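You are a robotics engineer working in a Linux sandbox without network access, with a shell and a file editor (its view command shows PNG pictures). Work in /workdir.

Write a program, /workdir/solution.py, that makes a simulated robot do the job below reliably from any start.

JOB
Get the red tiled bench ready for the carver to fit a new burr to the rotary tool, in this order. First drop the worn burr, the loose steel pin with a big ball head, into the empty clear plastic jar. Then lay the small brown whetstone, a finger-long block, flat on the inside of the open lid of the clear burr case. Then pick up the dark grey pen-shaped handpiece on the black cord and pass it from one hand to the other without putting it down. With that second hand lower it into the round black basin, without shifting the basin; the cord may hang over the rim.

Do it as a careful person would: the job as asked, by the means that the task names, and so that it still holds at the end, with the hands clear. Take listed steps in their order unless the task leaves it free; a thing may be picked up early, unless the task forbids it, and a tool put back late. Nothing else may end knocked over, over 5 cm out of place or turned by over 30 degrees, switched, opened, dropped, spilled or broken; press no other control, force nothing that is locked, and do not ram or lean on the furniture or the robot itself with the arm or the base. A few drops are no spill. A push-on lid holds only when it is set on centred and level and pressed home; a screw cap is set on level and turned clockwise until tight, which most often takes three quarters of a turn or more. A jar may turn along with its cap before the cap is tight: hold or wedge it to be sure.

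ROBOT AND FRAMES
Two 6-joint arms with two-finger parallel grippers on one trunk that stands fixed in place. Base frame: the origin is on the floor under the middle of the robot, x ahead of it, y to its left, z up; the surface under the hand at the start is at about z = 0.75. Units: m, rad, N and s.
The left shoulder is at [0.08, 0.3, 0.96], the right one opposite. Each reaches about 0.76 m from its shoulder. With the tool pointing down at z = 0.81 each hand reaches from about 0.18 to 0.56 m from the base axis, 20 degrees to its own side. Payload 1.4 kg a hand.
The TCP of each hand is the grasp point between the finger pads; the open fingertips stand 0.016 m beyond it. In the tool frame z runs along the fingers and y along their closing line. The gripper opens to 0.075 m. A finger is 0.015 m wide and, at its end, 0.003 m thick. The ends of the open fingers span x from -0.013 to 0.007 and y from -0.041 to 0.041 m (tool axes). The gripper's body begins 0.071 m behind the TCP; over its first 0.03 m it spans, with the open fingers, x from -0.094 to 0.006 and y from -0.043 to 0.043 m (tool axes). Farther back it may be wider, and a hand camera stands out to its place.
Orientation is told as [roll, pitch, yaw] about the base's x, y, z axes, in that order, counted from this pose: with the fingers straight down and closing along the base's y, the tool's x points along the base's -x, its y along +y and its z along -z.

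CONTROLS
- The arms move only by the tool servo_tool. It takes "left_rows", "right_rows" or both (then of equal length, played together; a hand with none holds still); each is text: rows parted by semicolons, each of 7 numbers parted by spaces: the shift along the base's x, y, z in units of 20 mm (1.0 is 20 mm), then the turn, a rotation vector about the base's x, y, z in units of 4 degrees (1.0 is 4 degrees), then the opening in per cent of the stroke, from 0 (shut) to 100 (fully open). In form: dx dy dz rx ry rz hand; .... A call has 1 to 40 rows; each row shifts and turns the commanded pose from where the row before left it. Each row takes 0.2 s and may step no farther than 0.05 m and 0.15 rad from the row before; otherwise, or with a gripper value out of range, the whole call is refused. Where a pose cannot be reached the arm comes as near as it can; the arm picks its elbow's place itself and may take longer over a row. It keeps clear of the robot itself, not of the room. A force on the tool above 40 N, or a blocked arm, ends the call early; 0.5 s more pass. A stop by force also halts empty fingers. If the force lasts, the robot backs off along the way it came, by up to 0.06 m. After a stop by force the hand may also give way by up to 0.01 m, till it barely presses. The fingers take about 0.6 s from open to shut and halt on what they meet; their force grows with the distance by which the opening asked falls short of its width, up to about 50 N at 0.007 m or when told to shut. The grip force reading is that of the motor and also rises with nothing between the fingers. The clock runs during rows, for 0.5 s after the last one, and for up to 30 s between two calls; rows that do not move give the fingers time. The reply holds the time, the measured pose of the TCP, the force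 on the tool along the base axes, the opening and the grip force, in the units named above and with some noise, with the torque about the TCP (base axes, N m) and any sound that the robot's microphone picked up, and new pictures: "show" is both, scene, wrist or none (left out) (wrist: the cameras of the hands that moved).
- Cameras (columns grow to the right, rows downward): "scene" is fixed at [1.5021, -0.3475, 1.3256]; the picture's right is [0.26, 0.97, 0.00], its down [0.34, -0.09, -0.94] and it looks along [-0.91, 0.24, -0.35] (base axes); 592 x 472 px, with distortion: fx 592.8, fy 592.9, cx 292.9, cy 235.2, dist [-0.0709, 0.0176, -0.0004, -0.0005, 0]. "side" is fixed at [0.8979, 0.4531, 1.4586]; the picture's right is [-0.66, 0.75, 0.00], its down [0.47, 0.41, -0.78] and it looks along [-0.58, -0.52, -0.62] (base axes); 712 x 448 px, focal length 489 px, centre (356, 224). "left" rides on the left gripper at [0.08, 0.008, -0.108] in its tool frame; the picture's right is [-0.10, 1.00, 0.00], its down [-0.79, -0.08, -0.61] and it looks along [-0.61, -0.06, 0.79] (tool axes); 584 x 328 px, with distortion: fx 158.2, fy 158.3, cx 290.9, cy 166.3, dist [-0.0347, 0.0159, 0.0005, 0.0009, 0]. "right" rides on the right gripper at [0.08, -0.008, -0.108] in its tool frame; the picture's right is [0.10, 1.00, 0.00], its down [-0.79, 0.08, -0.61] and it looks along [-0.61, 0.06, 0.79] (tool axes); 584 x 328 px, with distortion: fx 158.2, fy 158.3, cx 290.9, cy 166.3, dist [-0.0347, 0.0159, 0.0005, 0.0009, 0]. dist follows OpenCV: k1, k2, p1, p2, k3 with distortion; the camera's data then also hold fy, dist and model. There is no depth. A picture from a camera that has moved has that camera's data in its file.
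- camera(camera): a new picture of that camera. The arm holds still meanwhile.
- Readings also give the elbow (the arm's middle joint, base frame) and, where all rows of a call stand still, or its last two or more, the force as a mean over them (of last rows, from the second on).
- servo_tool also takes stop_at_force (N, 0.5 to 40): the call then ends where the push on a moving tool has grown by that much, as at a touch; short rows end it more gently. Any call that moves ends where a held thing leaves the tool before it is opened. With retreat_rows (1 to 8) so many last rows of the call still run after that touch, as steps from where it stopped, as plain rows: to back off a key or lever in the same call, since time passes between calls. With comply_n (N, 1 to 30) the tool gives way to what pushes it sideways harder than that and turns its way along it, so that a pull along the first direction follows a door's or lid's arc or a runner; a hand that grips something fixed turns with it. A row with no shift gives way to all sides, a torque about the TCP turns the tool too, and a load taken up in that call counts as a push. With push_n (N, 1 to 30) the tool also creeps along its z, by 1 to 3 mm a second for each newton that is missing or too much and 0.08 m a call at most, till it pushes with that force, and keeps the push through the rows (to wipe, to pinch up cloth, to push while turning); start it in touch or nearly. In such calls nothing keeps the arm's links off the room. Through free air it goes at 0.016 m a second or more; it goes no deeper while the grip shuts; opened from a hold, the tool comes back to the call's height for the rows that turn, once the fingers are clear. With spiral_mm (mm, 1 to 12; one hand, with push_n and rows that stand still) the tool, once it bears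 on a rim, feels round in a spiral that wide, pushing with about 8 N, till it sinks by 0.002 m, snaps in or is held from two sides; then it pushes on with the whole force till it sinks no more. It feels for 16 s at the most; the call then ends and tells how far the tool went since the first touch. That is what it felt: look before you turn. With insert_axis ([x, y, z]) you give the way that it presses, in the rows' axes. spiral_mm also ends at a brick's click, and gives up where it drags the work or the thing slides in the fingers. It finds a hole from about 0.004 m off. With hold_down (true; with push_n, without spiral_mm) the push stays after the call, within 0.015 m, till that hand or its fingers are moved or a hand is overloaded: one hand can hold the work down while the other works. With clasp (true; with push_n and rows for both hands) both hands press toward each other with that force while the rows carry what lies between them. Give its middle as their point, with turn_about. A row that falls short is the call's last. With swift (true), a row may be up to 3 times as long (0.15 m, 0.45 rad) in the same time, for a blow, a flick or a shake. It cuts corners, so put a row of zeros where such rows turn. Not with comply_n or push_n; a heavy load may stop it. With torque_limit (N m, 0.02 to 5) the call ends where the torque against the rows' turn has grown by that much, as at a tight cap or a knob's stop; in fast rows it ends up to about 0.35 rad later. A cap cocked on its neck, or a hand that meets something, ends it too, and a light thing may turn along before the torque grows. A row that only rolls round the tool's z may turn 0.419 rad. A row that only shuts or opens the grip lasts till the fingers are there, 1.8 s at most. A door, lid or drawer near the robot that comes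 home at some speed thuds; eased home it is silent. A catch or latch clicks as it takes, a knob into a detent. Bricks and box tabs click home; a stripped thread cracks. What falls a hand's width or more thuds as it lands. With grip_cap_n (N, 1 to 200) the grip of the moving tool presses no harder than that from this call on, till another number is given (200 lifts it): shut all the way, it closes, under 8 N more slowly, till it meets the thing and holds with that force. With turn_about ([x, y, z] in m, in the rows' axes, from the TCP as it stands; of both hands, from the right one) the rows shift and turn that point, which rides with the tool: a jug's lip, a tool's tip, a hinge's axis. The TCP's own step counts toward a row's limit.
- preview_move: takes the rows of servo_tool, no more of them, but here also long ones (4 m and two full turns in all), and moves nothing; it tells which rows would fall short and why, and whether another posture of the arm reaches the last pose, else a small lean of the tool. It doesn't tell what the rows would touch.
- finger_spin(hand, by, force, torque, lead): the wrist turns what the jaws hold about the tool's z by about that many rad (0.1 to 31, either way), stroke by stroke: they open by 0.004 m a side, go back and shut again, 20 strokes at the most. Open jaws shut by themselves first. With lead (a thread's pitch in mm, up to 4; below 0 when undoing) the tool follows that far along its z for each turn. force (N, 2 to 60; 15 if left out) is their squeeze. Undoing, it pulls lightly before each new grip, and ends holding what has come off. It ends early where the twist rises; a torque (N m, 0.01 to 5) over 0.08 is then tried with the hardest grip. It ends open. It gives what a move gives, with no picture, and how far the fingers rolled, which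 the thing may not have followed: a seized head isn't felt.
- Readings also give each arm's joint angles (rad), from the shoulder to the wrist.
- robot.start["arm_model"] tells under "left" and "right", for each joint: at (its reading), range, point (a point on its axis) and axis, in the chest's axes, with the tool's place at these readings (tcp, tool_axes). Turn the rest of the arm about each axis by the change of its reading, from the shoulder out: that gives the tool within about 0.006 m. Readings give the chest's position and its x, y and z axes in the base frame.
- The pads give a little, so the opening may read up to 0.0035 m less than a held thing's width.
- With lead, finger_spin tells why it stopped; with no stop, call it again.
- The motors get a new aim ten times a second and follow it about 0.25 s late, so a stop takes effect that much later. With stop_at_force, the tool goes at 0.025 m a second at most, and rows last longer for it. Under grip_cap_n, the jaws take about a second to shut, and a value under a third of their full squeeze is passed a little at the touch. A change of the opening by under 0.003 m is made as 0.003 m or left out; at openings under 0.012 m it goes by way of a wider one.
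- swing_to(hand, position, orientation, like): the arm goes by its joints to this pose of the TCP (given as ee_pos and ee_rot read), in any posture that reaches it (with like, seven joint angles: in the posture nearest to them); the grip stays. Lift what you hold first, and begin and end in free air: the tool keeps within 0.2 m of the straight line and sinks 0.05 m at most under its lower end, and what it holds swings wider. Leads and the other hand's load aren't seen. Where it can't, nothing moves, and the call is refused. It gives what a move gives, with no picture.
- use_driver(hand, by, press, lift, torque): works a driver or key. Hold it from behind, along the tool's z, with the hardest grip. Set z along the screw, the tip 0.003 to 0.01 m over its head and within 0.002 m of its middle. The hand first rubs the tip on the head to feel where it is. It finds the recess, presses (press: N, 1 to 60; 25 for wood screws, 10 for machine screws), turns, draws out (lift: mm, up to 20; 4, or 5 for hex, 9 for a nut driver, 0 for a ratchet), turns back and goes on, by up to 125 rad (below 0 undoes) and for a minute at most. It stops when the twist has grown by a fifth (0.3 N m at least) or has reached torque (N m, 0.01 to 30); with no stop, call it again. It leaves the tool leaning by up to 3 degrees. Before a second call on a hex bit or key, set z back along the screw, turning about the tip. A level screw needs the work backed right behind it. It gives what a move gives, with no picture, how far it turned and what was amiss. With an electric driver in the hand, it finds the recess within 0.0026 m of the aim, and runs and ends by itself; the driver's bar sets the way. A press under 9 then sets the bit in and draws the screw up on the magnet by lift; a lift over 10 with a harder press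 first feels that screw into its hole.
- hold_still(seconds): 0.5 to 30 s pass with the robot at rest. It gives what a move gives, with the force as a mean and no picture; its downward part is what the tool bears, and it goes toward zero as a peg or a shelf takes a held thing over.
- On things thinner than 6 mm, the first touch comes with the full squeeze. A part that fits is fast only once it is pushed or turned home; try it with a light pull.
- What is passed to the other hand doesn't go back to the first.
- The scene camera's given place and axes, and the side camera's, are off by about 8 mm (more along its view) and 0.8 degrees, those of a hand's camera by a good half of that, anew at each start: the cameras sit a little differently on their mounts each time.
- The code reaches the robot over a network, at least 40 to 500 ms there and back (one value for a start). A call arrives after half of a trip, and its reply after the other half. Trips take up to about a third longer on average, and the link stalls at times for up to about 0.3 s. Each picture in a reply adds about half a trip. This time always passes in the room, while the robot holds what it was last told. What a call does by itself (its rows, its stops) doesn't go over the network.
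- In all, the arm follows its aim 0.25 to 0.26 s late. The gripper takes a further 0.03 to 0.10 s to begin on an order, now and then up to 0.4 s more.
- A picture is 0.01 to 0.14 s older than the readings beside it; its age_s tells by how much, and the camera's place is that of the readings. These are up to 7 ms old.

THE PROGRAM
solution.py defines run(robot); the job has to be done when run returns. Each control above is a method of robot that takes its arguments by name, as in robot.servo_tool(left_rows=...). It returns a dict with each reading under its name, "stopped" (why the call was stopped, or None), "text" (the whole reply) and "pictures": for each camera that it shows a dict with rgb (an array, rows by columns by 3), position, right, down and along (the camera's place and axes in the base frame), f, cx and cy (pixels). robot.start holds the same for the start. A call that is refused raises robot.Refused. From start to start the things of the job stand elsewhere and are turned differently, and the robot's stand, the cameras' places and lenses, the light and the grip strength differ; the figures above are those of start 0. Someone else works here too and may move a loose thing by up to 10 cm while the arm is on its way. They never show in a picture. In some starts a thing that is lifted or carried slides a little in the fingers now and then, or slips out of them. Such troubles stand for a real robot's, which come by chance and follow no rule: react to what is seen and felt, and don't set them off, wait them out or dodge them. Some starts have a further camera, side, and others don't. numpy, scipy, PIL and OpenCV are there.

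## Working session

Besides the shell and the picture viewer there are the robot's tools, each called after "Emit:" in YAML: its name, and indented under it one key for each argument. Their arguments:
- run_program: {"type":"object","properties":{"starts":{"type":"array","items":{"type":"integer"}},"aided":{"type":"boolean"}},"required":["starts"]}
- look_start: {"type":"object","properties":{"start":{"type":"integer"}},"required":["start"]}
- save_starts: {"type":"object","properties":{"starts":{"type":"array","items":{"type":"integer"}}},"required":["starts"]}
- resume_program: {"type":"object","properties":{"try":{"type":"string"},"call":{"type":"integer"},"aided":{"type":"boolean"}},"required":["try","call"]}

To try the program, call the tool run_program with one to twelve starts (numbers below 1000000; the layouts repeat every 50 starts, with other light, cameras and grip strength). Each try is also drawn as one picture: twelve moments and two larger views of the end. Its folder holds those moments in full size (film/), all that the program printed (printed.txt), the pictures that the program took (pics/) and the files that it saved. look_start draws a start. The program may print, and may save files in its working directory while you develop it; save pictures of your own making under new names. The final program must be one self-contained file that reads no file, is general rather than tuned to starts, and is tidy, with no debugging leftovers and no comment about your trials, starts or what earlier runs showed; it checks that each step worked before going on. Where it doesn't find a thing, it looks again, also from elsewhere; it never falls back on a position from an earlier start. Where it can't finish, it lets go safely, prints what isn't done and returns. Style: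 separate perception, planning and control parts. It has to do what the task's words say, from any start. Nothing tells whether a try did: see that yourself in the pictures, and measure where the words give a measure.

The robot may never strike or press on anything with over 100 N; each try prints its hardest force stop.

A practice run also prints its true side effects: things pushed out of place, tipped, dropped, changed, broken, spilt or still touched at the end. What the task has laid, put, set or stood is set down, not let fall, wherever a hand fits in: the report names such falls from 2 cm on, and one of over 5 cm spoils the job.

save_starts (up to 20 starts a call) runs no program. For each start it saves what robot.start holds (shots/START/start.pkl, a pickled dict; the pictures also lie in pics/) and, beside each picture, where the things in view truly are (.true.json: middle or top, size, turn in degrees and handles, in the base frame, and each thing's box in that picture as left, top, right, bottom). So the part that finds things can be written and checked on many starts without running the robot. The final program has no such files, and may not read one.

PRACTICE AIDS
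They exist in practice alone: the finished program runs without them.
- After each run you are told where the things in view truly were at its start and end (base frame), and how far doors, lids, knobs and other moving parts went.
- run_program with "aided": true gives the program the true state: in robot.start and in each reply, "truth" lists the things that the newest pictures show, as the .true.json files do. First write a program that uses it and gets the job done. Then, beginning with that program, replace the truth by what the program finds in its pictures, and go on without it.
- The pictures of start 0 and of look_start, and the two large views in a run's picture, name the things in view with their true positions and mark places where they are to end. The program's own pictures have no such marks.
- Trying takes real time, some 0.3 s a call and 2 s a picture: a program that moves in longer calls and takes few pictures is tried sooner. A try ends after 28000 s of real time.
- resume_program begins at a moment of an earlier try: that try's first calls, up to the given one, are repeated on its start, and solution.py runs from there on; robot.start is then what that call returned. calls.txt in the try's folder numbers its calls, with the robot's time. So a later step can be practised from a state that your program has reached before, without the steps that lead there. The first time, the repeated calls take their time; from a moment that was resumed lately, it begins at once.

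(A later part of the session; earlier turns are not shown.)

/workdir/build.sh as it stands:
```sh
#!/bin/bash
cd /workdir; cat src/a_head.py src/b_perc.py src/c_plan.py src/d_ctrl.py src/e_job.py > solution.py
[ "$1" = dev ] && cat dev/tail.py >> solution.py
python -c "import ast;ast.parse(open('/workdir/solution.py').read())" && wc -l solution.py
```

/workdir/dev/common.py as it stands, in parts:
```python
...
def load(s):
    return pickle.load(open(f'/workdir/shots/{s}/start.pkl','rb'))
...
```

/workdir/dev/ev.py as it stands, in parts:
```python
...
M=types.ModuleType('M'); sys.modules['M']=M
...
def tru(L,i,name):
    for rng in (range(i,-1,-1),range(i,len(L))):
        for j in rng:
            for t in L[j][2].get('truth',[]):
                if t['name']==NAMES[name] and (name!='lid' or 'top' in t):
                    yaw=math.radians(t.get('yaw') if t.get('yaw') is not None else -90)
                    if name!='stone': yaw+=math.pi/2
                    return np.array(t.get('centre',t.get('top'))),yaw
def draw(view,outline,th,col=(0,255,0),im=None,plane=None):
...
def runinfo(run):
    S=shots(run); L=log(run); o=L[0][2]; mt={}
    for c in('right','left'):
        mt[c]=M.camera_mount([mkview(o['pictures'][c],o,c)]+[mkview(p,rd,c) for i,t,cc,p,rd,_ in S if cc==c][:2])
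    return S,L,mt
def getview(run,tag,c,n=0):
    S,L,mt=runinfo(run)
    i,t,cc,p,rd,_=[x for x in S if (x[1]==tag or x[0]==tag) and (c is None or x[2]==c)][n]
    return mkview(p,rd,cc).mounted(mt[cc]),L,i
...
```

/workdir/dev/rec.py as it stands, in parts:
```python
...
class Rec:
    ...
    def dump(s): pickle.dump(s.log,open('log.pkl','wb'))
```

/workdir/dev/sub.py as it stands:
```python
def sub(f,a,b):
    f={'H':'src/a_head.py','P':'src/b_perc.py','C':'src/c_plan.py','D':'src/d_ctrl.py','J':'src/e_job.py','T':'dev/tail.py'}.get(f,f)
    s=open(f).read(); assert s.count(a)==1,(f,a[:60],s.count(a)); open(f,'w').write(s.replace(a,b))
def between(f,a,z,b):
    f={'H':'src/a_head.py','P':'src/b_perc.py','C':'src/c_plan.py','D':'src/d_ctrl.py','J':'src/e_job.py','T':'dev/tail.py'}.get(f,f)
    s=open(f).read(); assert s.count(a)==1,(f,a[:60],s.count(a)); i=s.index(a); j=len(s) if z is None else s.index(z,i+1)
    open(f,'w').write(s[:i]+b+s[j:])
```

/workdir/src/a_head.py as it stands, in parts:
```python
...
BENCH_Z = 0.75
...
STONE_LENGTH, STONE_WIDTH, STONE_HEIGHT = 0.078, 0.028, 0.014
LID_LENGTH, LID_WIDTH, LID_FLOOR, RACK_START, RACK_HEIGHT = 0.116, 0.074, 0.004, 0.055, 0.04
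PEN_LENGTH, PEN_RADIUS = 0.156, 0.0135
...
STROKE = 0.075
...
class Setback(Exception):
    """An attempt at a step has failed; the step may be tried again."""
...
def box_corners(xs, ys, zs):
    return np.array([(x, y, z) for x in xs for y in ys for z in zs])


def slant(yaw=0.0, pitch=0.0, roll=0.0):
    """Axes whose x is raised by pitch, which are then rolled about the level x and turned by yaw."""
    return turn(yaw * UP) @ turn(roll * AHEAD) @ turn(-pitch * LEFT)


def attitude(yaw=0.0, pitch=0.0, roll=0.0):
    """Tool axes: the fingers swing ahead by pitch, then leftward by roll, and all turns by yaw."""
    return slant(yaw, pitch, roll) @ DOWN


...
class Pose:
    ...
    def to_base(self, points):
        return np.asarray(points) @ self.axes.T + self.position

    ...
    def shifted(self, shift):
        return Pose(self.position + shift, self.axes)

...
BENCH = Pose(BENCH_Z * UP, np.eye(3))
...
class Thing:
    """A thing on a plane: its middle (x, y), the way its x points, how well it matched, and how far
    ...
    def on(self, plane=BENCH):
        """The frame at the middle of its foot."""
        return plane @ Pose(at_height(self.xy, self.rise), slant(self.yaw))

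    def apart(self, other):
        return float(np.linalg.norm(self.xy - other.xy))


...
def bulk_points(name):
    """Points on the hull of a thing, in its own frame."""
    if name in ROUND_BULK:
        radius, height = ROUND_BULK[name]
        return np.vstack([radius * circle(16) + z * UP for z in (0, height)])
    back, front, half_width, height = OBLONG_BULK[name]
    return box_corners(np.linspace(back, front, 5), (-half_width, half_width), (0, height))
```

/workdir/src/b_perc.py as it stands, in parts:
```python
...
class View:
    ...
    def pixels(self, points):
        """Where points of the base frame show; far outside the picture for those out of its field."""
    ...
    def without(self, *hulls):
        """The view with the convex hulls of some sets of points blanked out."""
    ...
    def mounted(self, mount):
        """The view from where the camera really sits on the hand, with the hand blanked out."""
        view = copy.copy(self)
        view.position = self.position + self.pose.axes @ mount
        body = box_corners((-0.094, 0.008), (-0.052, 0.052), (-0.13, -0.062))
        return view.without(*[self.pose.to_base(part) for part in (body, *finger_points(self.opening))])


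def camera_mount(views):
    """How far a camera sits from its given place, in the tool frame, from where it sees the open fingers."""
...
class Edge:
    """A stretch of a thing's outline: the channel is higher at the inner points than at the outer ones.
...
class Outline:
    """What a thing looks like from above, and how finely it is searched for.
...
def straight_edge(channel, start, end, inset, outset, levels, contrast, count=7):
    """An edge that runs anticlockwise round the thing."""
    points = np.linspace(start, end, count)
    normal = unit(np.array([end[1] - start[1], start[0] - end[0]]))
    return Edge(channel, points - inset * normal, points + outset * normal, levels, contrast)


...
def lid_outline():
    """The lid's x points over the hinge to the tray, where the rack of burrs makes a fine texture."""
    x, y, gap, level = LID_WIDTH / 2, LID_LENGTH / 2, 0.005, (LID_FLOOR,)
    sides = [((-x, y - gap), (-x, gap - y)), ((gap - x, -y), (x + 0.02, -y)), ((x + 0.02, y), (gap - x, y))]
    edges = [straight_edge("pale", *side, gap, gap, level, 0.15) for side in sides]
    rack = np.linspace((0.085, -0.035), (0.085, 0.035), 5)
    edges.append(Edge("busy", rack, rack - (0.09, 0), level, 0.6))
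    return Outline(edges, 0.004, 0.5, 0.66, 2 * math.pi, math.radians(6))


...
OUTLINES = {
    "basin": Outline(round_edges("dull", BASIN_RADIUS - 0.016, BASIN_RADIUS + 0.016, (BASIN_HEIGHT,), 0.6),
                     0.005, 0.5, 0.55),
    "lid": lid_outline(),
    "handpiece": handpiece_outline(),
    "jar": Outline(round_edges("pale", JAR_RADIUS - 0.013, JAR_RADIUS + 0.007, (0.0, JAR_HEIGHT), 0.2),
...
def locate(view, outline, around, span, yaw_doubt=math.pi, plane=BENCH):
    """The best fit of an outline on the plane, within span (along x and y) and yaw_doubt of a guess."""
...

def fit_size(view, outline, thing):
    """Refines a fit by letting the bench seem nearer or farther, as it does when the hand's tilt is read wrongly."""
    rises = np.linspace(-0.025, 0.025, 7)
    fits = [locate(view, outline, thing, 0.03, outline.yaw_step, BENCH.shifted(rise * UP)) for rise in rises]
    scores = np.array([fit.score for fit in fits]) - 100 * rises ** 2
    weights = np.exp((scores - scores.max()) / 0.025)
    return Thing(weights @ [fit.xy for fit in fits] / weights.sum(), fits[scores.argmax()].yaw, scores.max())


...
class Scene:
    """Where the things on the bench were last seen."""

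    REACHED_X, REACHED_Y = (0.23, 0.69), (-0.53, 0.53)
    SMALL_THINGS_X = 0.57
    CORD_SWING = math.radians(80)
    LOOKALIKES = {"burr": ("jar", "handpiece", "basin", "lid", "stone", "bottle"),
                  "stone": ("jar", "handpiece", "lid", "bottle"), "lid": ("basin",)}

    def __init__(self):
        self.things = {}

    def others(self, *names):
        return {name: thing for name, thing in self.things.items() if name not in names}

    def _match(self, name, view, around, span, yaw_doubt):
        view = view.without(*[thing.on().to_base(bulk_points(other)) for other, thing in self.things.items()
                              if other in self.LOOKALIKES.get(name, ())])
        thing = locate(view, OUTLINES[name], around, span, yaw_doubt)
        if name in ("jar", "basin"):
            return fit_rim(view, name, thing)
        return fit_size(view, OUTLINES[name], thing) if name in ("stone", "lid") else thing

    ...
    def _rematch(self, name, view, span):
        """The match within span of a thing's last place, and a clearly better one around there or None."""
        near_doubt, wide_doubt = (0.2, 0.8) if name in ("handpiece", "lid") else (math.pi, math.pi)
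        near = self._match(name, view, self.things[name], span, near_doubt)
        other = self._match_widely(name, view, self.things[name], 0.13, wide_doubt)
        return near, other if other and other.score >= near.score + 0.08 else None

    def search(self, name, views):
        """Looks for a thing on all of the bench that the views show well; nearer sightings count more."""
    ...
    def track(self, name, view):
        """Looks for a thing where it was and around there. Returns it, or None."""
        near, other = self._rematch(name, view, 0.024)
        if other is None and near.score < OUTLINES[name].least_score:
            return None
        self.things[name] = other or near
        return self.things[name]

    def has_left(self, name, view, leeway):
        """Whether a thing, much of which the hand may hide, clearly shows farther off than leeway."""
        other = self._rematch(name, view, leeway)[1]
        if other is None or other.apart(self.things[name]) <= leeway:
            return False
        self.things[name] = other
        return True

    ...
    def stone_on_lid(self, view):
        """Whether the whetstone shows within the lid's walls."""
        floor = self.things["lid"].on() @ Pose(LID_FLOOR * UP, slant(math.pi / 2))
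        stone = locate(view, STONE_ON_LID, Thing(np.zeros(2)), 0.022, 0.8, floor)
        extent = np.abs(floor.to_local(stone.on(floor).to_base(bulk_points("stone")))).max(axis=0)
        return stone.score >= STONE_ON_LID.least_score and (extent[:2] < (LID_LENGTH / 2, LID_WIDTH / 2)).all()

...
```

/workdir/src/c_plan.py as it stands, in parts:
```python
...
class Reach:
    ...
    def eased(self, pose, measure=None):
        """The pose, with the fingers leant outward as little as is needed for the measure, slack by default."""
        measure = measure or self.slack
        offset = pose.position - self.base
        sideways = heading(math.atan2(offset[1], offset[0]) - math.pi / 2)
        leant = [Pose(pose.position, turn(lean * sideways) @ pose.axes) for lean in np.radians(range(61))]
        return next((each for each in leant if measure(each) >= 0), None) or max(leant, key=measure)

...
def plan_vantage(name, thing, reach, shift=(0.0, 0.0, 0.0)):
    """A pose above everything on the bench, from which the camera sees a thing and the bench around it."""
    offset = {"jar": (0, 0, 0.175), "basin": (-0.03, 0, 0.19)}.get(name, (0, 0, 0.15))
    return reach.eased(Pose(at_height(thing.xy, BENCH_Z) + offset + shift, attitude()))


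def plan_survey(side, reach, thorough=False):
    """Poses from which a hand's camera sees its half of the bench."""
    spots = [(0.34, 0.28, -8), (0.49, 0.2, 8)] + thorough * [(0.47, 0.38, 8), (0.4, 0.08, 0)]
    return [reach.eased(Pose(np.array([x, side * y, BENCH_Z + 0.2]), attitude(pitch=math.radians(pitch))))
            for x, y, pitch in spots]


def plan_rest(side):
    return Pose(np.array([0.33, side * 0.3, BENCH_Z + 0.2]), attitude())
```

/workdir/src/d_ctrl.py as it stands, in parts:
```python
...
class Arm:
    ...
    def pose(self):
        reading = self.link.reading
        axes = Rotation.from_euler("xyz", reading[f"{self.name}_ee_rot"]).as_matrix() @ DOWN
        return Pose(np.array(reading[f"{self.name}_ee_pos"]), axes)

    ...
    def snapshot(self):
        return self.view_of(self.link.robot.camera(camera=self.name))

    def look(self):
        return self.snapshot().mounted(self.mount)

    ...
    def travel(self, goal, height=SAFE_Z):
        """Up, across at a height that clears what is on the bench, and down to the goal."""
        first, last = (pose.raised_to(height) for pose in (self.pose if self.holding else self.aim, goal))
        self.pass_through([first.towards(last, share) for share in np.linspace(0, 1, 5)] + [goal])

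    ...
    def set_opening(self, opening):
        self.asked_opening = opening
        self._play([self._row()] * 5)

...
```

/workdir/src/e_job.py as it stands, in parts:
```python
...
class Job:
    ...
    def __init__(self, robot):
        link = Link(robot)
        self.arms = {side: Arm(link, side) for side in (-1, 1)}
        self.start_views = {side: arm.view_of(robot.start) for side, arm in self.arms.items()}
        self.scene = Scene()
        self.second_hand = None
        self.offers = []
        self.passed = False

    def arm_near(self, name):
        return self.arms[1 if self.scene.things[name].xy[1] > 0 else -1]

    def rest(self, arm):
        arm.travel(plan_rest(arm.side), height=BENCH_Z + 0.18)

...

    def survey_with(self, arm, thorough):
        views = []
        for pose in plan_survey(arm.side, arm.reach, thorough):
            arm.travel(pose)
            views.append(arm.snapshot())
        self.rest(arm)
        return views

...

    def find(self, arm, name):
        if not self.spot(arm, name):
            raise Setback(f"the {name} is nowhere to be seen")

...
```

View /workdir/dev/g1.png

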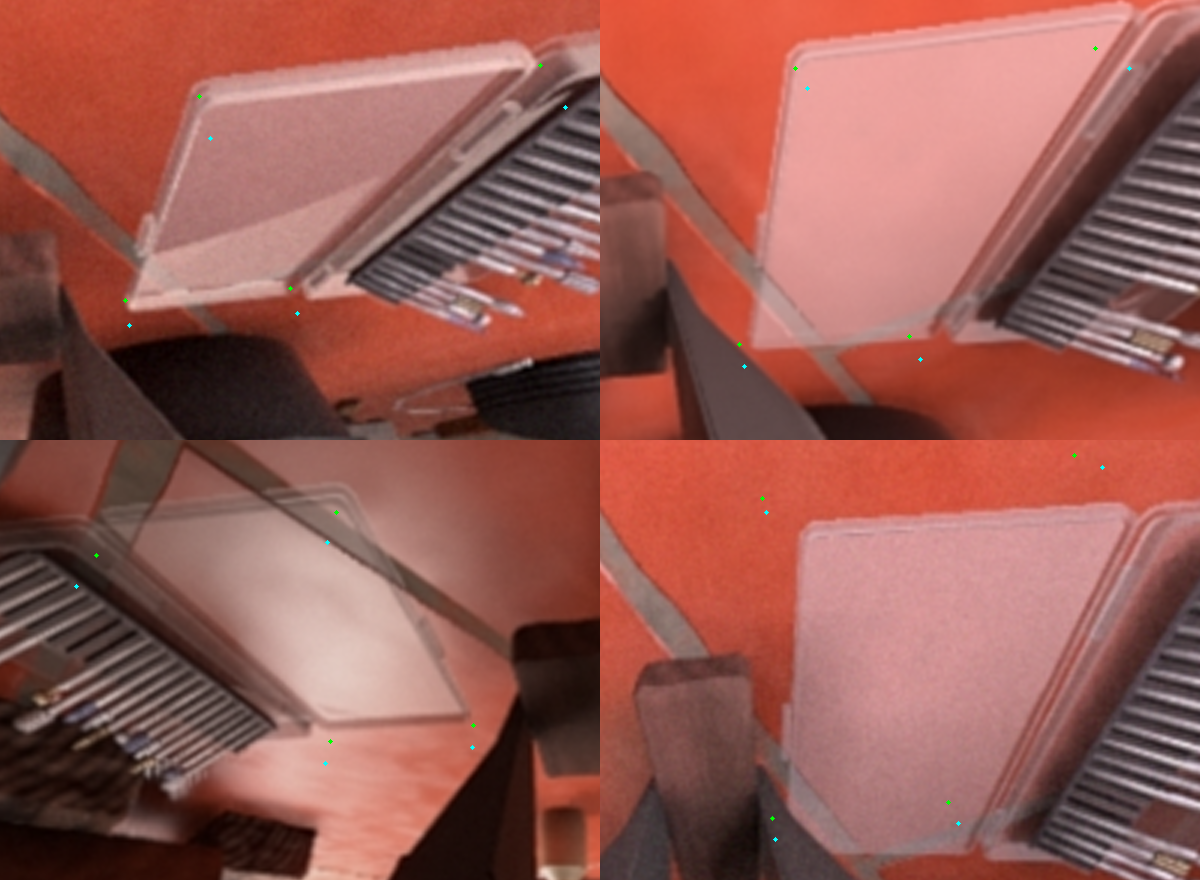

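```bash
cd /workdir/dev && cat > t_lid3.py <<'EOF'
from ev import *
import glob,os,pickle,re
from multiprocessing import Pool
def outline(L,W,lev):
    x, y, gap = W / 2, L / 2, 0.005
    sides = [((-x, y - gap), (-x, gap - y)), ((gap - x, -y), (x + 0.02, -y)), ((x + 0.02, y), (gap - x, y))]
    edges = [M.straight_edge("pale", *side, gap, gap, lev, 0.15) for side in sides]
    rack = np.linspace((0.085, -0.035), (0.085, 0.035), 5)
    edges.append(M.Edge("busy", rack, rack - (0.09, 0), (0.004,), 0.6))
    return M.Outline(edges, 0.004, 0.5, 0.66, 2 * math.pi, math.radians(6))
VAR={'old':outline(.116,.074,(.004,)),'wall':outline(.116,.074,(0,.01)),'wall120':outline(.12,.076,(0,.01)),'big':outline(.124,.078,(.004,))}
def job(run):
    S,L,mt=runinfo(run)
    rel=[i for i,(n,k,o) in enumerate(L) if k.get('tag')=='stone_onto_lid/release']
    if not rel: return []
    r=rel[-1]
    off=(tru(L,r+2,'stone')[0]-tru(L,r+2,'lid')[0])[:2]
    notes=[l for l in open(f'/workdir/runs/{run}/notes.txt') if ' track lid home_in' in l and 'NONE' not in l and int(l.split()[0])<r]
    i=int(notes[-1].split()[0]); used=np.array([float(x) for x in re.search(r'err=\[(.*?)\]',notes[-1]).group(1).split()])/1000
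    want=used-off
    v,L,i=getview(run,i,None); c,yaw=tru(L,i,'lid')
    v=v.without(v.pose.to_base(M.box_corners((-0.04,0.04),(-0.014,0.014),(-0.005,0.02))))
    b=M.Thing(tru(L,i,'basin')[0][:2]+(-.003,.005))
    v=v.without(b.on().to_base(M.bulk_points('basin')))
    res={}
    for nm,o in VAR.items():
        th=M.locate(v,o,M.Thing(c[:2]+(.005,-.006),0.04),0.024,0.2)
        rises=np.linspace(-0.025,0.025,7)
        fits=[M.locate(v,o,th,0.03,o.yaw_step,M.BENCH.shifted(r*M.UP)) for r in rises]
        res[nm]=np.array([[*(f.xy-c[:2]-want),f.yaw,f.score] for f in fits])
    return [(run,i,v.position-c,res)]
if __name__=='__main__':
    runs=[os.path.basename(d) for d in sorted(glob.glob('/workdir/runs/*')) if os.path.basename(d)[:3] in sys.argv[1:]]
    with Pool(2) as P: R=sum(P.map(job,runs),[])
    pickle.dump(R,open('/tmp/lid3.pkl','wb'))
    rises=np.linspace(-0.025,0.025,7)
    for nm in VAR:
        for prior in (100,300,800,1e5):
            E=[]
            for run,i,cam,res in R:
                F=res[nm]; s=F[:,3]-prior*rises**2; w=np.exp((s-s.max())/0.025); E.append([*(w@F[:,:2]/w.sum()*1000),s.max(),np.sign(cam[1])])
            E=np.array(E)
            print(nm,prior,'mean',E[:,:2].mean(0).round(1),'rms',np.sqrt((E[:,:2]**2).mean(0)).round(1),'max',np.abs(E[:,:2]).max(0).round(),'toward cam',(E[:,1]*E[:,3]).mean().round(1),'score',E[:,2].min().round(2),np.median(E[:,2]).round(2))
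    print(len(R))
EOF
time python t_lid3.py 010 011 012 013
```

```text
old 100 mean [-2.8  2.2] rms [6.7 5.5] max [25. 17.] toward cam 1.8 score 0.61 0.75
old 300 mean [-2.7  1.5] rms [6.8 5.3] max [27. 17.] toward cam 1.3 score 0.6 0.74
old 800 mean [-2.7  0.4] rms [6.8 5.2] max [28. 16.] toward cam 0.8 score 0.6 0.73
old 100000.0 mean [-2.2 -1.5] rms [6.4 4.9] max [28. 11.] toward cam -0.7 score 0.53 0.71
wall 100 mean [-0.6 -0.4] rms [6.3 5. ] max [30. 12.] toward cam -1.5 score 0.57 0.74
wall 300 mean [-0.9 -0.9] rms [6.3 5. ] max [29. 12.] toward cam -0.5 score 0.57 0.73
wall 800 mean [-1.2 -1.2] rms [6.2 5.6] max [28. 14.] toward cam 0.2 score 0.57 0.71
wall 100000.0 mean [-1.8 -2.2] rms [6.3 7. ] max [28. 17.] toward cam 1.3 score 0.57 0.71
wall120 100 mean [ 2.5 -1.6] rms [6.9 7.2] max [30. 14.] toward cam -5.6 score 0.58 0.73
wall120 300 mean [ 1.8 -1.9] rms [7.4 6.4] max [29. 14.] toward cam -4.4 score 0.55 0.72
wall120 800 mean [ 1.  -1.8] rms [8.4 5.8] max [29. 13.] toward cam -3.4 score 0.55 0.72
wall120 100000.0 mean [ 0.3 -0.1] rms [8.9 5.6] max [31. 12.] toward cam -1.9 score 0.55 0.72
big 100 mean [ 0.  -2.9] rms [6.1 6.8] max [29. 13.] toward cam -2.0 score 0.57 0.75
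big 300 mean [ 0.1 -3.6] rms [6.  7.1] max [29. 13.] toward cam -1.0 score 0.57 0.75
big 800 mean [-0. -4.] rms [5.8 7.4] max [28. 14.] toward cam -0.3 score 0.56 0.73
big 100000.0 mean [-0.3 -5. ] rms [5.7 8.1] max [28. 14.] toward cam 0.4 score 0.56 0.71
30
real	0m22.457s
user	0m35.317s
sys	0m7.981s
```

```bash
cd /workdir/dev && python - <<'EOF'
import pickle,numpy as np
R=pickle.load(open('/tmp/lid3.pkl','rb'))
rises=np.linspace(-0.025,0.025,7)
for run,i,cam,res in R:
    F=res['wall']; s=F[:,3]-250*rises**2; w=np.exp((s-s.max())/0.025)
    e=(w@F[:,:2]/w.sum()*1000).round()
    if np.abs(e).max()>6: print(run,i,(cam*1000).round(),e,round(s.max(),2),round(w@rises/w.sum()*1000))
EOF
grep -n "lid" ../runs/013_start27/notes.txt | cut -c1-170 | head -30; grep -n "lid" ../runs/013_start24/notes.txt | cut -c1-170 | head -30
```

```text
010_start13 69 [-10. 104. 174.] [  4. -10.] 0.77 2
010_start4 75 [-18. 101. 154.] [-1. -8.] 0.68 -1
010_start7 133 [ -8. 105. 160.] [29.  1.] 0.66 -3
012_start19 76 [-69. 130. 104.] [-0. -7.] 0.97 -7
012_start20 131 [-84.  88. 118.] [-8. -2.] 0.89 8
012_start21 93 [-64. 125.  88.] [-3. -9.] 0.76 1
012_start7 72 [-105. -101.  126.] [ -4. -12.] 0.61 0
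013_start24 73 [ -97. -117.  133.] [-9. -1.] 0.57 -3
013_start26 96 [ -82. -105.  130.] [-2.  8.] 0.64 -5
013_start28 95 [-55.  96. 119.] [-7. -2.] 0.72 7
4:12 search lid [0.506 0.324] 0 s=0.76 rise=0 err=[-7. -6.] 0
13:32 search lid [0.51  0.329] 3 s=0.97 rise=0 err=[-3. -1.] 3
21:54 slid burr [ 3. -0. 16.] by -5.1 op 0.0016
23:58 slid burr [ 3. -0. 16.] by 0.3 op 0.0016
25:63 slid burr [ 1. -0. 16.] by 1.7 op 0.0016
27:70 track lid find/spot [0.509 0.329] 1 s=0.97 rise=0 err=[-4. -1.] 1
28:71 shows lid [-13.  29.] 33 False:0.36
31:93 slid stone [-14.  -0.  19.] by 13.8 op 0.0272
32:95 slid stone [-14.  -0.  19.] by 0.7 op 0.0272
33:95 track lid home_in/look_past_load [0.516 0.336] 4 s=0.67 rise=0 err=[3. 6.] 4
34:97 slid stone [-14.  -0.  19.] by 0.1 op 0.0272
35:97 track lid home_in/look_past_load [0.514 0.334] 4 s=0.69 rise=0 err=[1. 4.] 4
36:109 slid stone [-8. -0. 18.] by -6.7 op 0.0278
37:109 !! Setback in laying the whetstone on the lid: the lid has moved.
38:115 slid stone [-14.  -0.  19.] by 6.2 op 0.0272
39:115 track lid home_in/look_past_load NONE
40:117 track lid home_in/find/spot NONE
41:119 track lid home_in/find/spot NONE
42:121 track lid home_in/find/spot NONE
43:123 track lid home_in/find/spot NONE
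44:125 track lid home_in/find/spot [0.508 0.328] 1 s=0.79 rise=0 err=[-5. -2.] 1
45:127 slid stone [-13.  -0.  19.] by -0.5 op 0.0272
46:127 track lid home_in/look_past_load [0.509 0.343] 3 s=0.97 rise=0 err=[-4. 13.] 3
47:129 slid stone [-13.  -0.  19.] by -0.5 op 0.0272
48:129 track lid home_in/look_past_load [0.508 0.346] 1 s=0.88 rise=0 err=[-5. 16.] 1
49:143 slid stone [-13.  -0.  19.] by 0.3 op 0.0278
50:148 track lid confirm [0.508 0.33 ] 3 s=0.88 rise=0 err=[-4.  0.] 3
51:148 shows lid [9. 7.] -3 True:0.93
4:12 search lid [0.554 0.23 ] -1 s=0.95 rise=0 err=[-9. -0.] -1
12:33 slid burr [ 7.  0. 15.] by -9.4 op 0.0017
14:37 slid burr [14.  0. 14.] by -7.0 op 0.0017
16:42 slid burr [ 7.  0. 15.] by 7.3 op 0.0017
18:49 track lid find/spot [0.555 0.228] 1 s=0.97 rise=0 err=[-8. -2.] 1
19:50 shows lid [-15.  28.] 31 False:0.38
22:71 slid stone [-5. -0. 17.] by 4.8 op 0.0271
23:73 slid stone [-6. -0. 17.] by 1.1 op 0.0271
24:73 track lid home_in/look_past_load [0.561 0.231] 1 s=0.61 rise=0 err=[-2.  1.] 1
25:85 slid stone [ 2. -0. 16.] by -7.4 op 0.0277
26:90 track lid confirm [0.556 0.228] 0 s=0.85 rise=0 err=[-6. -2.] 0
27:90 shows lid [-6. 23.] 1 False:0.89
28:92 track lid confirm [0.587 0.227] 1 s=0.73 rise=0 err=[25. -3.] 1
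29:92 shows lid [-10. -15.] 15 False:0.80
30:94 track lid confirm [0.589 0.229] 0 s=0.70 rise=0 err=[27. -1.] 0
31:94 shows lid [-22. -18.] 18 False:0.80
32:96 track lid confirm [0.561 0.231] -1 s=0.83 rise=0 err=[-1.  1.] -1
33:96 shows lid [ 2. 11.] 4 True:0.98
```

```bash
cd /workdir && python - <<'EOF'
import sys; sys.path.insert(0,'dev')
from sub import *
sub(P,'''    x, y, gap, level = LID_WIDTH / 2, LID_LENGTH / 2, 0.005, (LID_FLOOR,)
''','''    x, y, gap = LID_WIDTH / 2, LID_LENGTH / 2, 0.005
''')
sub(P,'''    edges = [straight_edge("pale", *side, gap, gap, level, 0.15) for side in sides]
    rack = np.linspace((0.085, -0.035), (0.085, 0.035), 5)
    edges.append(Edge("busy", rack, rack - (0.09, 0), level, 0.6))''','''    edges = [straight_edge("pale", *side, gap, gap, (0.0, LID_WALL), 0.15) for side in sides]
    rack = np.linspace((0.085, -0.035), (0.085, 0.035), 5)
    edges.append(Edge("busy", rack, rack - (0.09, 0), (LID_FLOOR,), 0.6))''')
sub(H,'LID_LENGTH, LID_WIDTH, LID_FLOOR, RACK_START, RACK_HEIGHT = 0.116, 0.074, 0.004, 0.055, 0.04','LID_LENGTH, LID_WIDTH, LID_FLOOR, LID_WALL = 0.116, 0.074, 0.004, 0.01\nRACK_START, RACK_HEIGHT = 0.055, 0.04')
EOF
cd dev && python - <<'EOF'
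from ev import *
ims=[]
for run,i in [('013_start24',90),('013_start24',92),('013_start24',94),('013_start27',109)]:
    v,L,i=getview(run,i,None)
    c,yaw=tru(L,i,'lid')
    sc=M.Scene(); sc.things={'basin':M.Thing(tru(L,i,'basin')[0][:2]+(-.003,.005)),'lid':M.Thing(c[:2]+(-.002,0.001),0.0)}
    th=sc.track('lid',v)
    im=v.picture['rgb'].copy()
    if th:
        im=draw(v,M.OUTLINES['lid'],th)
        floor = th.on() @ M.Pose(M.LID_FLOOR * M.UP, M.slant(math.pi / 2))
        st = M.locate(v, M.STONE_ON_LID, M.Thing(np.zeros(2)), 0.022, 0.8, floor)
        im=draw(v,M.STONE_ON_LID,st,(0,255,255),im,floor)
        print(run,i,((th.xy-c[:2])*1000).round(),th.score,st)
    ims.append(im)
cv2.imwrite('/workdir/dev/g1.png',np.vstack([np.hstack(ims[:2]),np.hstack(ims[2:])])[...,::-1])
EOF
```

```text
013_start24 90 [-5. -3.] 0.8467101785871718 Thing(xy=array([-0.00488605,  0.02362784]), yaw=np.float64(0.006857442406786873), score=0.8991331458091736, rise=0.0)
013_start24 92 [24. -3.] 0.732991099357605 Thing(xy=array([-0.00874432, -0.0163681 ]), yaw=np.float64(0.27214757189111394), score=0.8005011081695557, rise=0.0)
013_start24 94 [27. -1.] 0.6849192712042067 Thing(xy=array([-0.02203514, -0.01823808]), yaw=np.float64(0.31429553936251153), score=0.8120152950286865, rise=0.0)
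013_start27 109 [3. 7.] 0.5890935990545485 Thing(xy=array([-0.01390045,  0.00064557]), yaw=np.float64(0.1942505853418215), score=0.6717960238456726, rise=0.0)Traceback (most recent call last):
  File "<stdin>", line 3, in <module>
NameError: name 'P' is not defined
```

View /workdir/dev/g1.png

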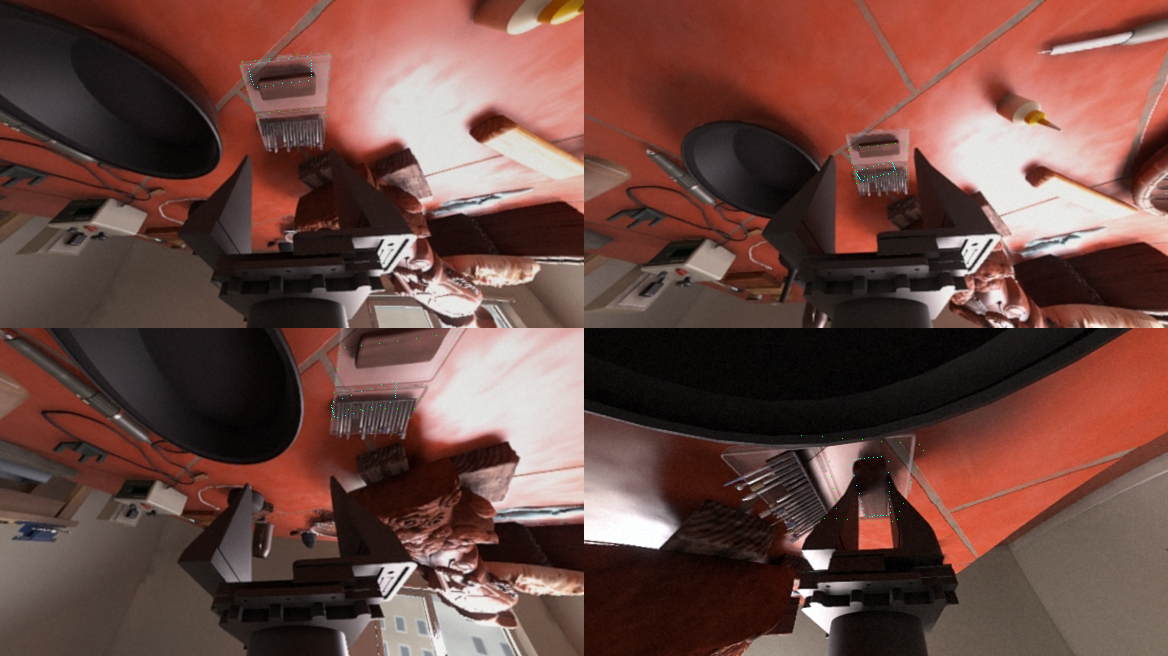

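```bash
cd /workdir && cat dev/sub.py && python - <<'EOF'
import sys; sys.path.insert(0,'dev')
from sub import *
print([k for k in dir() if not k.startswith('_')])
EOF
```

```text
def sub(f,a,b):
    f={'H':'src/a_head.py','P':'src/b_perc.py','C':'src/c_plan.py','D':'src/d_ctrl.py','J':'src/e_job.py','T':'dev/tail.py'}.get(f,f)
    s=open(f).read(); assert s.count(a)==1,(f,a[:60],s.count(a)); open(f,'w').write(s.replace(a,b))
def between(f,a,z,b):
    f={'H':'src/a_head.py','P':'src/b_perc.py','C':'src/c_plan.py','D':'src/d_ctrl.py','J':'src/e_job.py','T':'dev/tail.py'}.get(f,f)
    s=open(f).read(); assert s.count(a)==1,(f,a[:60],s.count(a)); i=s.index(a); j=len(s) if z is None else s.index(z,i+1)
    open(f,'w').write(s[:i]+b+s[j:])
['between', 'sub', 'sys']
```

```bash
cd /workdir && python - <<'EOF'
import sys; sys.path.insert(0,'dev')
from sub import *
sub('P','''    x, y, gap, level = LID_WIDTH / 2, LID_LENGTH / 2, 0.005, (LID_FLOOR,)
''','''    x, y, gap = LID_WIDTH / 2, LID_LENGTH / 2, 0.005
''')
sub('P','''    edges = [straight_edge("pale", *side, gap, gap, level, 0.15) for side in sides]
    rack = np.linspace((0.085, -0.035), (0.085, 0.035), 5)
    edges.append(Edge("busy", rack, rack - (0.09, 0), level, 0.6))''','''    edges = [straight_edge("pale", *side, gap, gap, (0.0, LID_WALL), 0.15) for side in sides]
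    rack = np.linspace((0.085, -0.035), (0.085, 0.035), 5)
    edges.append(Edge("busy", rack, rack - (0.09, 0), (LID_FLOOR,), 0.6))''')
sub('H','LID_LENGTH, LID_WIDTH, LID_FLOOR, RACK_START, RACK_HEIGHT = 0.116, 0.074, 0.004, 0.055, 0.04','LID_LENGTH, LID_WIDTH, LID_FLOOR, LID_WALL = 0.116, 0.074, 0.004, 0.01\nRACK_START, RACK_HEIGHT = 0.055, 0.04')
sub('P','def fit_size(view, outline, thing):','def fit_size(view, outline, thing, stiffness):')
sub('P','np.array([fit.score for fit in fits]) - 100 * rises ** 2','np.array([fit.score for fit in fits]) - stiffness * rises ** 2')
sub('P','''        return fit_size(view, OUTLINES[name], thing) if name in ("stone", "lid") else thing''','''        return fit_size(view, OUTLINES[name], thing, self.SIZE_STIFFNESS[name]) if name in self.SIZE_STIFFNESS else thing''')
sub('P','''    LOOKALIKES = {''','''    SIZE_STIFFNESS = {"stone": 100, "lid": 200}
    LOOKALIKES = {''')
sub('P','''        other = self._rematch(name, view, leeway)[1]
        if other is None or other.apart(self.things[name]) <= leeway:
''','''        near, other = self._rematch(name, view, leeway)
        if other is None or near.score >= OUTLINES[name].least_score or other.apart(self.things[name]) <= leeway:
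''')
sub('P','''        """Whether the whetstone shows within the lid's walls."""''','''        """Whether the whetstone shows within the lid's walls, give or take its shadow."""''')
sub('P','''.to_base(bulk_points("stone")))).max(axis=0)
''','''.to_base(bulk_points("stone")))).max(axis=0) - 0.004
''')
between('C','def plan_survey(','def plan_rest','''def plan_survey(side, reach, count):
    """Poses from which a hand's camera sees its half of the bench; they differ with the count of surveys so far."""
    shift = [(0, 0, 0), (-0.03, 0.05, 0.02), (-0.015, -0.04, -0.02), (0, 0.08, -0.01)][count % 4]
    spots = [(0.34, 0.28, -8), (0.42, 0.14, 0), (0.5 if side > 0 else 0.55, 0.22, 10), (0.47, 0.35, 6)]
    return [reach.eased(Pose((np.array([x, y, BENCH_Z + 0.2]) + shift) * (1, side, 1), attitude(pitch=math.radians(pitch))))
            for x, y, pitch in spots]


''')
between('J','    def survey_with(','    def find(','''    def survey_with(self, arm):
        views = []
        for pose in plan_survey(arm.side, arm.reach, self.surveys[arm.side]):
            arm.travel(pose)
            views.append(arm.snapshot())
        self.surveys[arm.side] += 1
        self.rest(arm)
        return views

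    def survey(self):
        """Finds how the cameras sit on the hands, and where the things are."""
        views = {}
        for side, arm in self.arms.items():
            arm.set_opening(STROKE)
            taken = self.survey_with(arm)
            arm.mount = camera_mount([self.start_views[side]] + taken)
            views[side] = [view.mounted(arm.mount) for view in taken]
        for name in OUTLINES:
            holder = {"burr": "jar", "stone": "lid"}.get(name)
            sides = [self.arm_near(holder).side] if holder in self.scene.things else views
            self.scene.search(name, [view for side in sides for view in views[side]])
        missing = [name for name in OUTLINES if name not in self.scene.things and name != "bottle"]
        if missing:
            raise Setback("not found: " + ", ".join(missing))

    def spot(self, arm, name):
        """Looks for a thing from above where it was, then from around there, then all over the bench."""
        for shift in self.OTHER_VANTAGES:
            arm.travel(plan_vantage(name, self.scene.things[name], arm.reach, shift))
            if self.scene.track(name, arm.look()):
                return True
        return self.scene.search(name, [view.mounted(arm.mount) for view in self.survey_with(arm)])

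''')
sub('J','''        self.second_hand = None
        self.offers''','''        self.surveys = {side: 0 for side in self.arms}
        self.second_hand = None
        self.offers''')
EOF
./build.sh dev && python -c "import solution" && rm -f notes.txt; cat dev/brief.py dev/hh.py dev/droop.py; cd dev; python t_lid2.py 012 013
```

```text
1451 solution.py
import sys,glob,re
for d in sorted(glob.glob(f'/workdir/runs/{sys.argv[1]}*'),key=lambda d:int(d.split('start')[-1])):
    try: N=open(d+'/notes.txt').read().splitlines()
    except FileNotFoundError: print(d,'no notes'); continue
    out=[]
    for l in N:
        if 'STOP' in l or '!!' in l or 'reach' in l.split(' ',2)[-1] and 'out of' in l or 'Trace' in l or 'Error' in l or 'sound' in l or 'heard' in l: out.append(l[:130])
    none=[l.split()[0]+l.split()[2] for l in N if 'NONE' in l or 'sight None' in l]
    sh=[l.split()[-1] for l in N if ' shows ' in l]
    op=[l.split()[-1] for l in N if l.split()[1:2]==['op']]
    print(d.split('/')[-1],N[-1],'shows',*sh,'op',op[:1],op[-1:],'none',*none[:8])
    for l in out[:10]:
        if 'Done.' not in l: print('   ',l)
import sys,types,math,time,glob,os; sys.path.insert(0,'/workdir/dev')
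from common import *
from scipy.spatial import cKDTree
M=types.ModuleType('M'); sys.modules['M']=M
exec(''.join(open(f'/workdir/src/{n}.py').read() for n in('a_head','b_perc','c_plan')),M.__dict__)
def dense(op):
    d=np.arange(-0.07,0.0161,0.003); f=np.interp(d,M.FINGER_DEPTH,M.FINGER_FRONT); th=np.interp(d,M.FINGER_DEPTH,M.FINGER_THICKNESS)
    P=[(x,s*(op/2+y),z) for s in(-1,1) for z,a,t in zip(d,f,th) for x in np.arange(a,0.0071,0.003) for y in(0,t*(0.007-a+1e-9)**-1*(x-a))]
    return np.vstack([P,M.box_corners(np.linspace(-0.094,0.006,20),np.linspace(-0.046,0.046,20),(-0.071,-0.1))])
for d in sorted(glob.glob('/workdir/runs/*')):
    run=os.path.basename(d)
    if run[:3] not in sys.argv[1:]: continue
    L=log(run); idx=[i for i,(n,k,o) in enumerate(L) if n!='camera' and k.get('tag','').endswith('reach_for')]
    if not idx: continue
    p0=np.array(L[idx[0]][2]['right_ee_pos']); o=L[idx[-1]][2]
    A=M.Pose(*tool(o,'left')); B=M.Pose(*tool(o,'right'))
    a=dense(o['left_opening']); b=dense(o['right_opening'])
    dd,j=cKDTree(B.to_base(b)).query(A.to_base(a)); k=dd.argmin()
    oc=L[[i for i in range(idx[-1],len(L)) if 'close_on' in L[i][1].get('tag','')][0]][2]
    print(run,'pushed',((np.array(o['right_ee_pos'])-p0)*1000).round(),'close',((np.array(oc['right_ee_pos'])-o['right_ee_pos'])*1000).round(),'gap',round(dd[k]*1000),(a[k]*1000).round(),(b[j[k]]*1000).round(),'tcp',(A.to_local(B.position)*1000).round(),'rot',np.degrees(o['right_ee_rot']).round())
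from ev import *
import glob,os
for d in sorted(glob.glob('/workdir/runs/*')):
    run=os.path.basename(d)
    if run[:3] not in sys.argv[1:]: continue
    L=log(run); out=''
    for i,(n,k,o) in enumerate(L):
        if n=='camera' and k['tag'].endswith('basin/home_in/look_past_load'):
            rd=k['reading']; p,R=tool(rd,'left')
            h=[t for t in o['truth'] if t['name']=='rotary handpiece']
            if h:
                c=(np.array(h[0]['centre'])-p)@R
                out+=f" {(c*1000).round()} a={math.degrees(math.atan2(c[2],-c[0])):.0f}"
            g=rd['left_grip_force'],rd['left_opening']
    if not out: continue
    b0=tru(L,0,'basin')[0]; b1=tru(L,len(L)-1,'basin')[0]
    print(run,out,g,'basin',round(np.linalg.norm(b1-b0)*1000))
surv 78 none 14 min [  0.66 -15.   -14.    -8.  ] med [ 0.885 -6.    -1.    -1.   ] max [ 0.98 20.   15.    4.  ] t 0.16
vant 40 none 0 min [  0.72 -11.    -7.    -5.  ] med [ 0.94 -2.   -2.    0.  ] max [ 0.99 28.    6.    4.  ] t 0.14
   ('013_start24', 92, (np.float64(0.77), np.float64(28.0), np.float64(-3.0), 2))
   ('013_start24', 94, (np.float64(0.72), np.float64(26.0), np.float64(-3.0), -1))
   ('013_start28', 72, (np.float64(0.96), np.float64(24.0), np.float64(-7.0), -1))
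near 33 none 0 min [  0.57 -14.   -24.    -7.  ] med [0.76 0.   1.   2.  ] max [ 0.99 11.   10.   20.  ] t 0.14
   ('012_start15', 107, (np.float64(0.64), np.float64(-4.0), np.float64(-21.0), 20))
   ('012_start7', 70, (np.float64(0.59), np.float64(-14.0), np.float64(-21.0), 20))
   ('012_start7', 72, (np.float64(0.61), np.float64(-8.0), np.float64(-24.0), 18))
```

```bash
cd /workdir/dev && python - <<'EOF'
from ev import *
ims=[]
for run,i in [('013_start28',72),('012_start15',107),('012_start7',70),('012_start7',72)]:
    v,L,i=getview(run,i,None)
    c,yaw=tru(L,i,'lid')
    sc=M.Scene(); sc.things={'basin':M.Thing(tru(L,i,'basin')[0][:2]+(-.003,.005)),'lid':M.Thing(c[:2]+(.005,-.006),0.04)}
    if i!=72 or '28' not in run: v=v.without(v.pose.to_base(M.box_corners((-0.04,0.04),(-0.014,0.014),(-0.005,0.02))))
    th=sc.track('lid',v)
    im=v.picture['rgb'].copy()
    im=draw(v,M.OUTLINES['lid'],th)
    im=draw(v,M.OUTLINES['lid'],M.Thing(c[:2],yaw),(0,255,255),im)
    print(run,i,((th.xy-c[:2])*1000).round(),th.score,math.degrees(th.yaw))
    m=v.pixels(c).astype(int); x0=np.clip(m[0]-120,0,584-240); y0=np.clip(m[1]-90,0,328-180)
    ims.append(cv2.resize(im[y0:y0+180,x0:x0+240],None,fx=2.5,fy=2.5,interpolation=cv2.INTER_NEAREST))
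cv2.imwrite('/workdir/dev/g1.png',np.vstack([np.hstack(ims[:2]),np.hstack(ims[2:])])[...,::-1])
EOF
```

```text
013_start28 72 [24. -7.] 0.9567614263958402 -1.4497069912662968
012_start15 107 [ -4. -21.] 0.6437136597103543 19.566117837900332
012_start7 70 [-14. -21.] 0.5896604657173157 20.273219706739344
012_start7 72 [ -8. -24.] 0.6131947636604309 17.827098387731585
```

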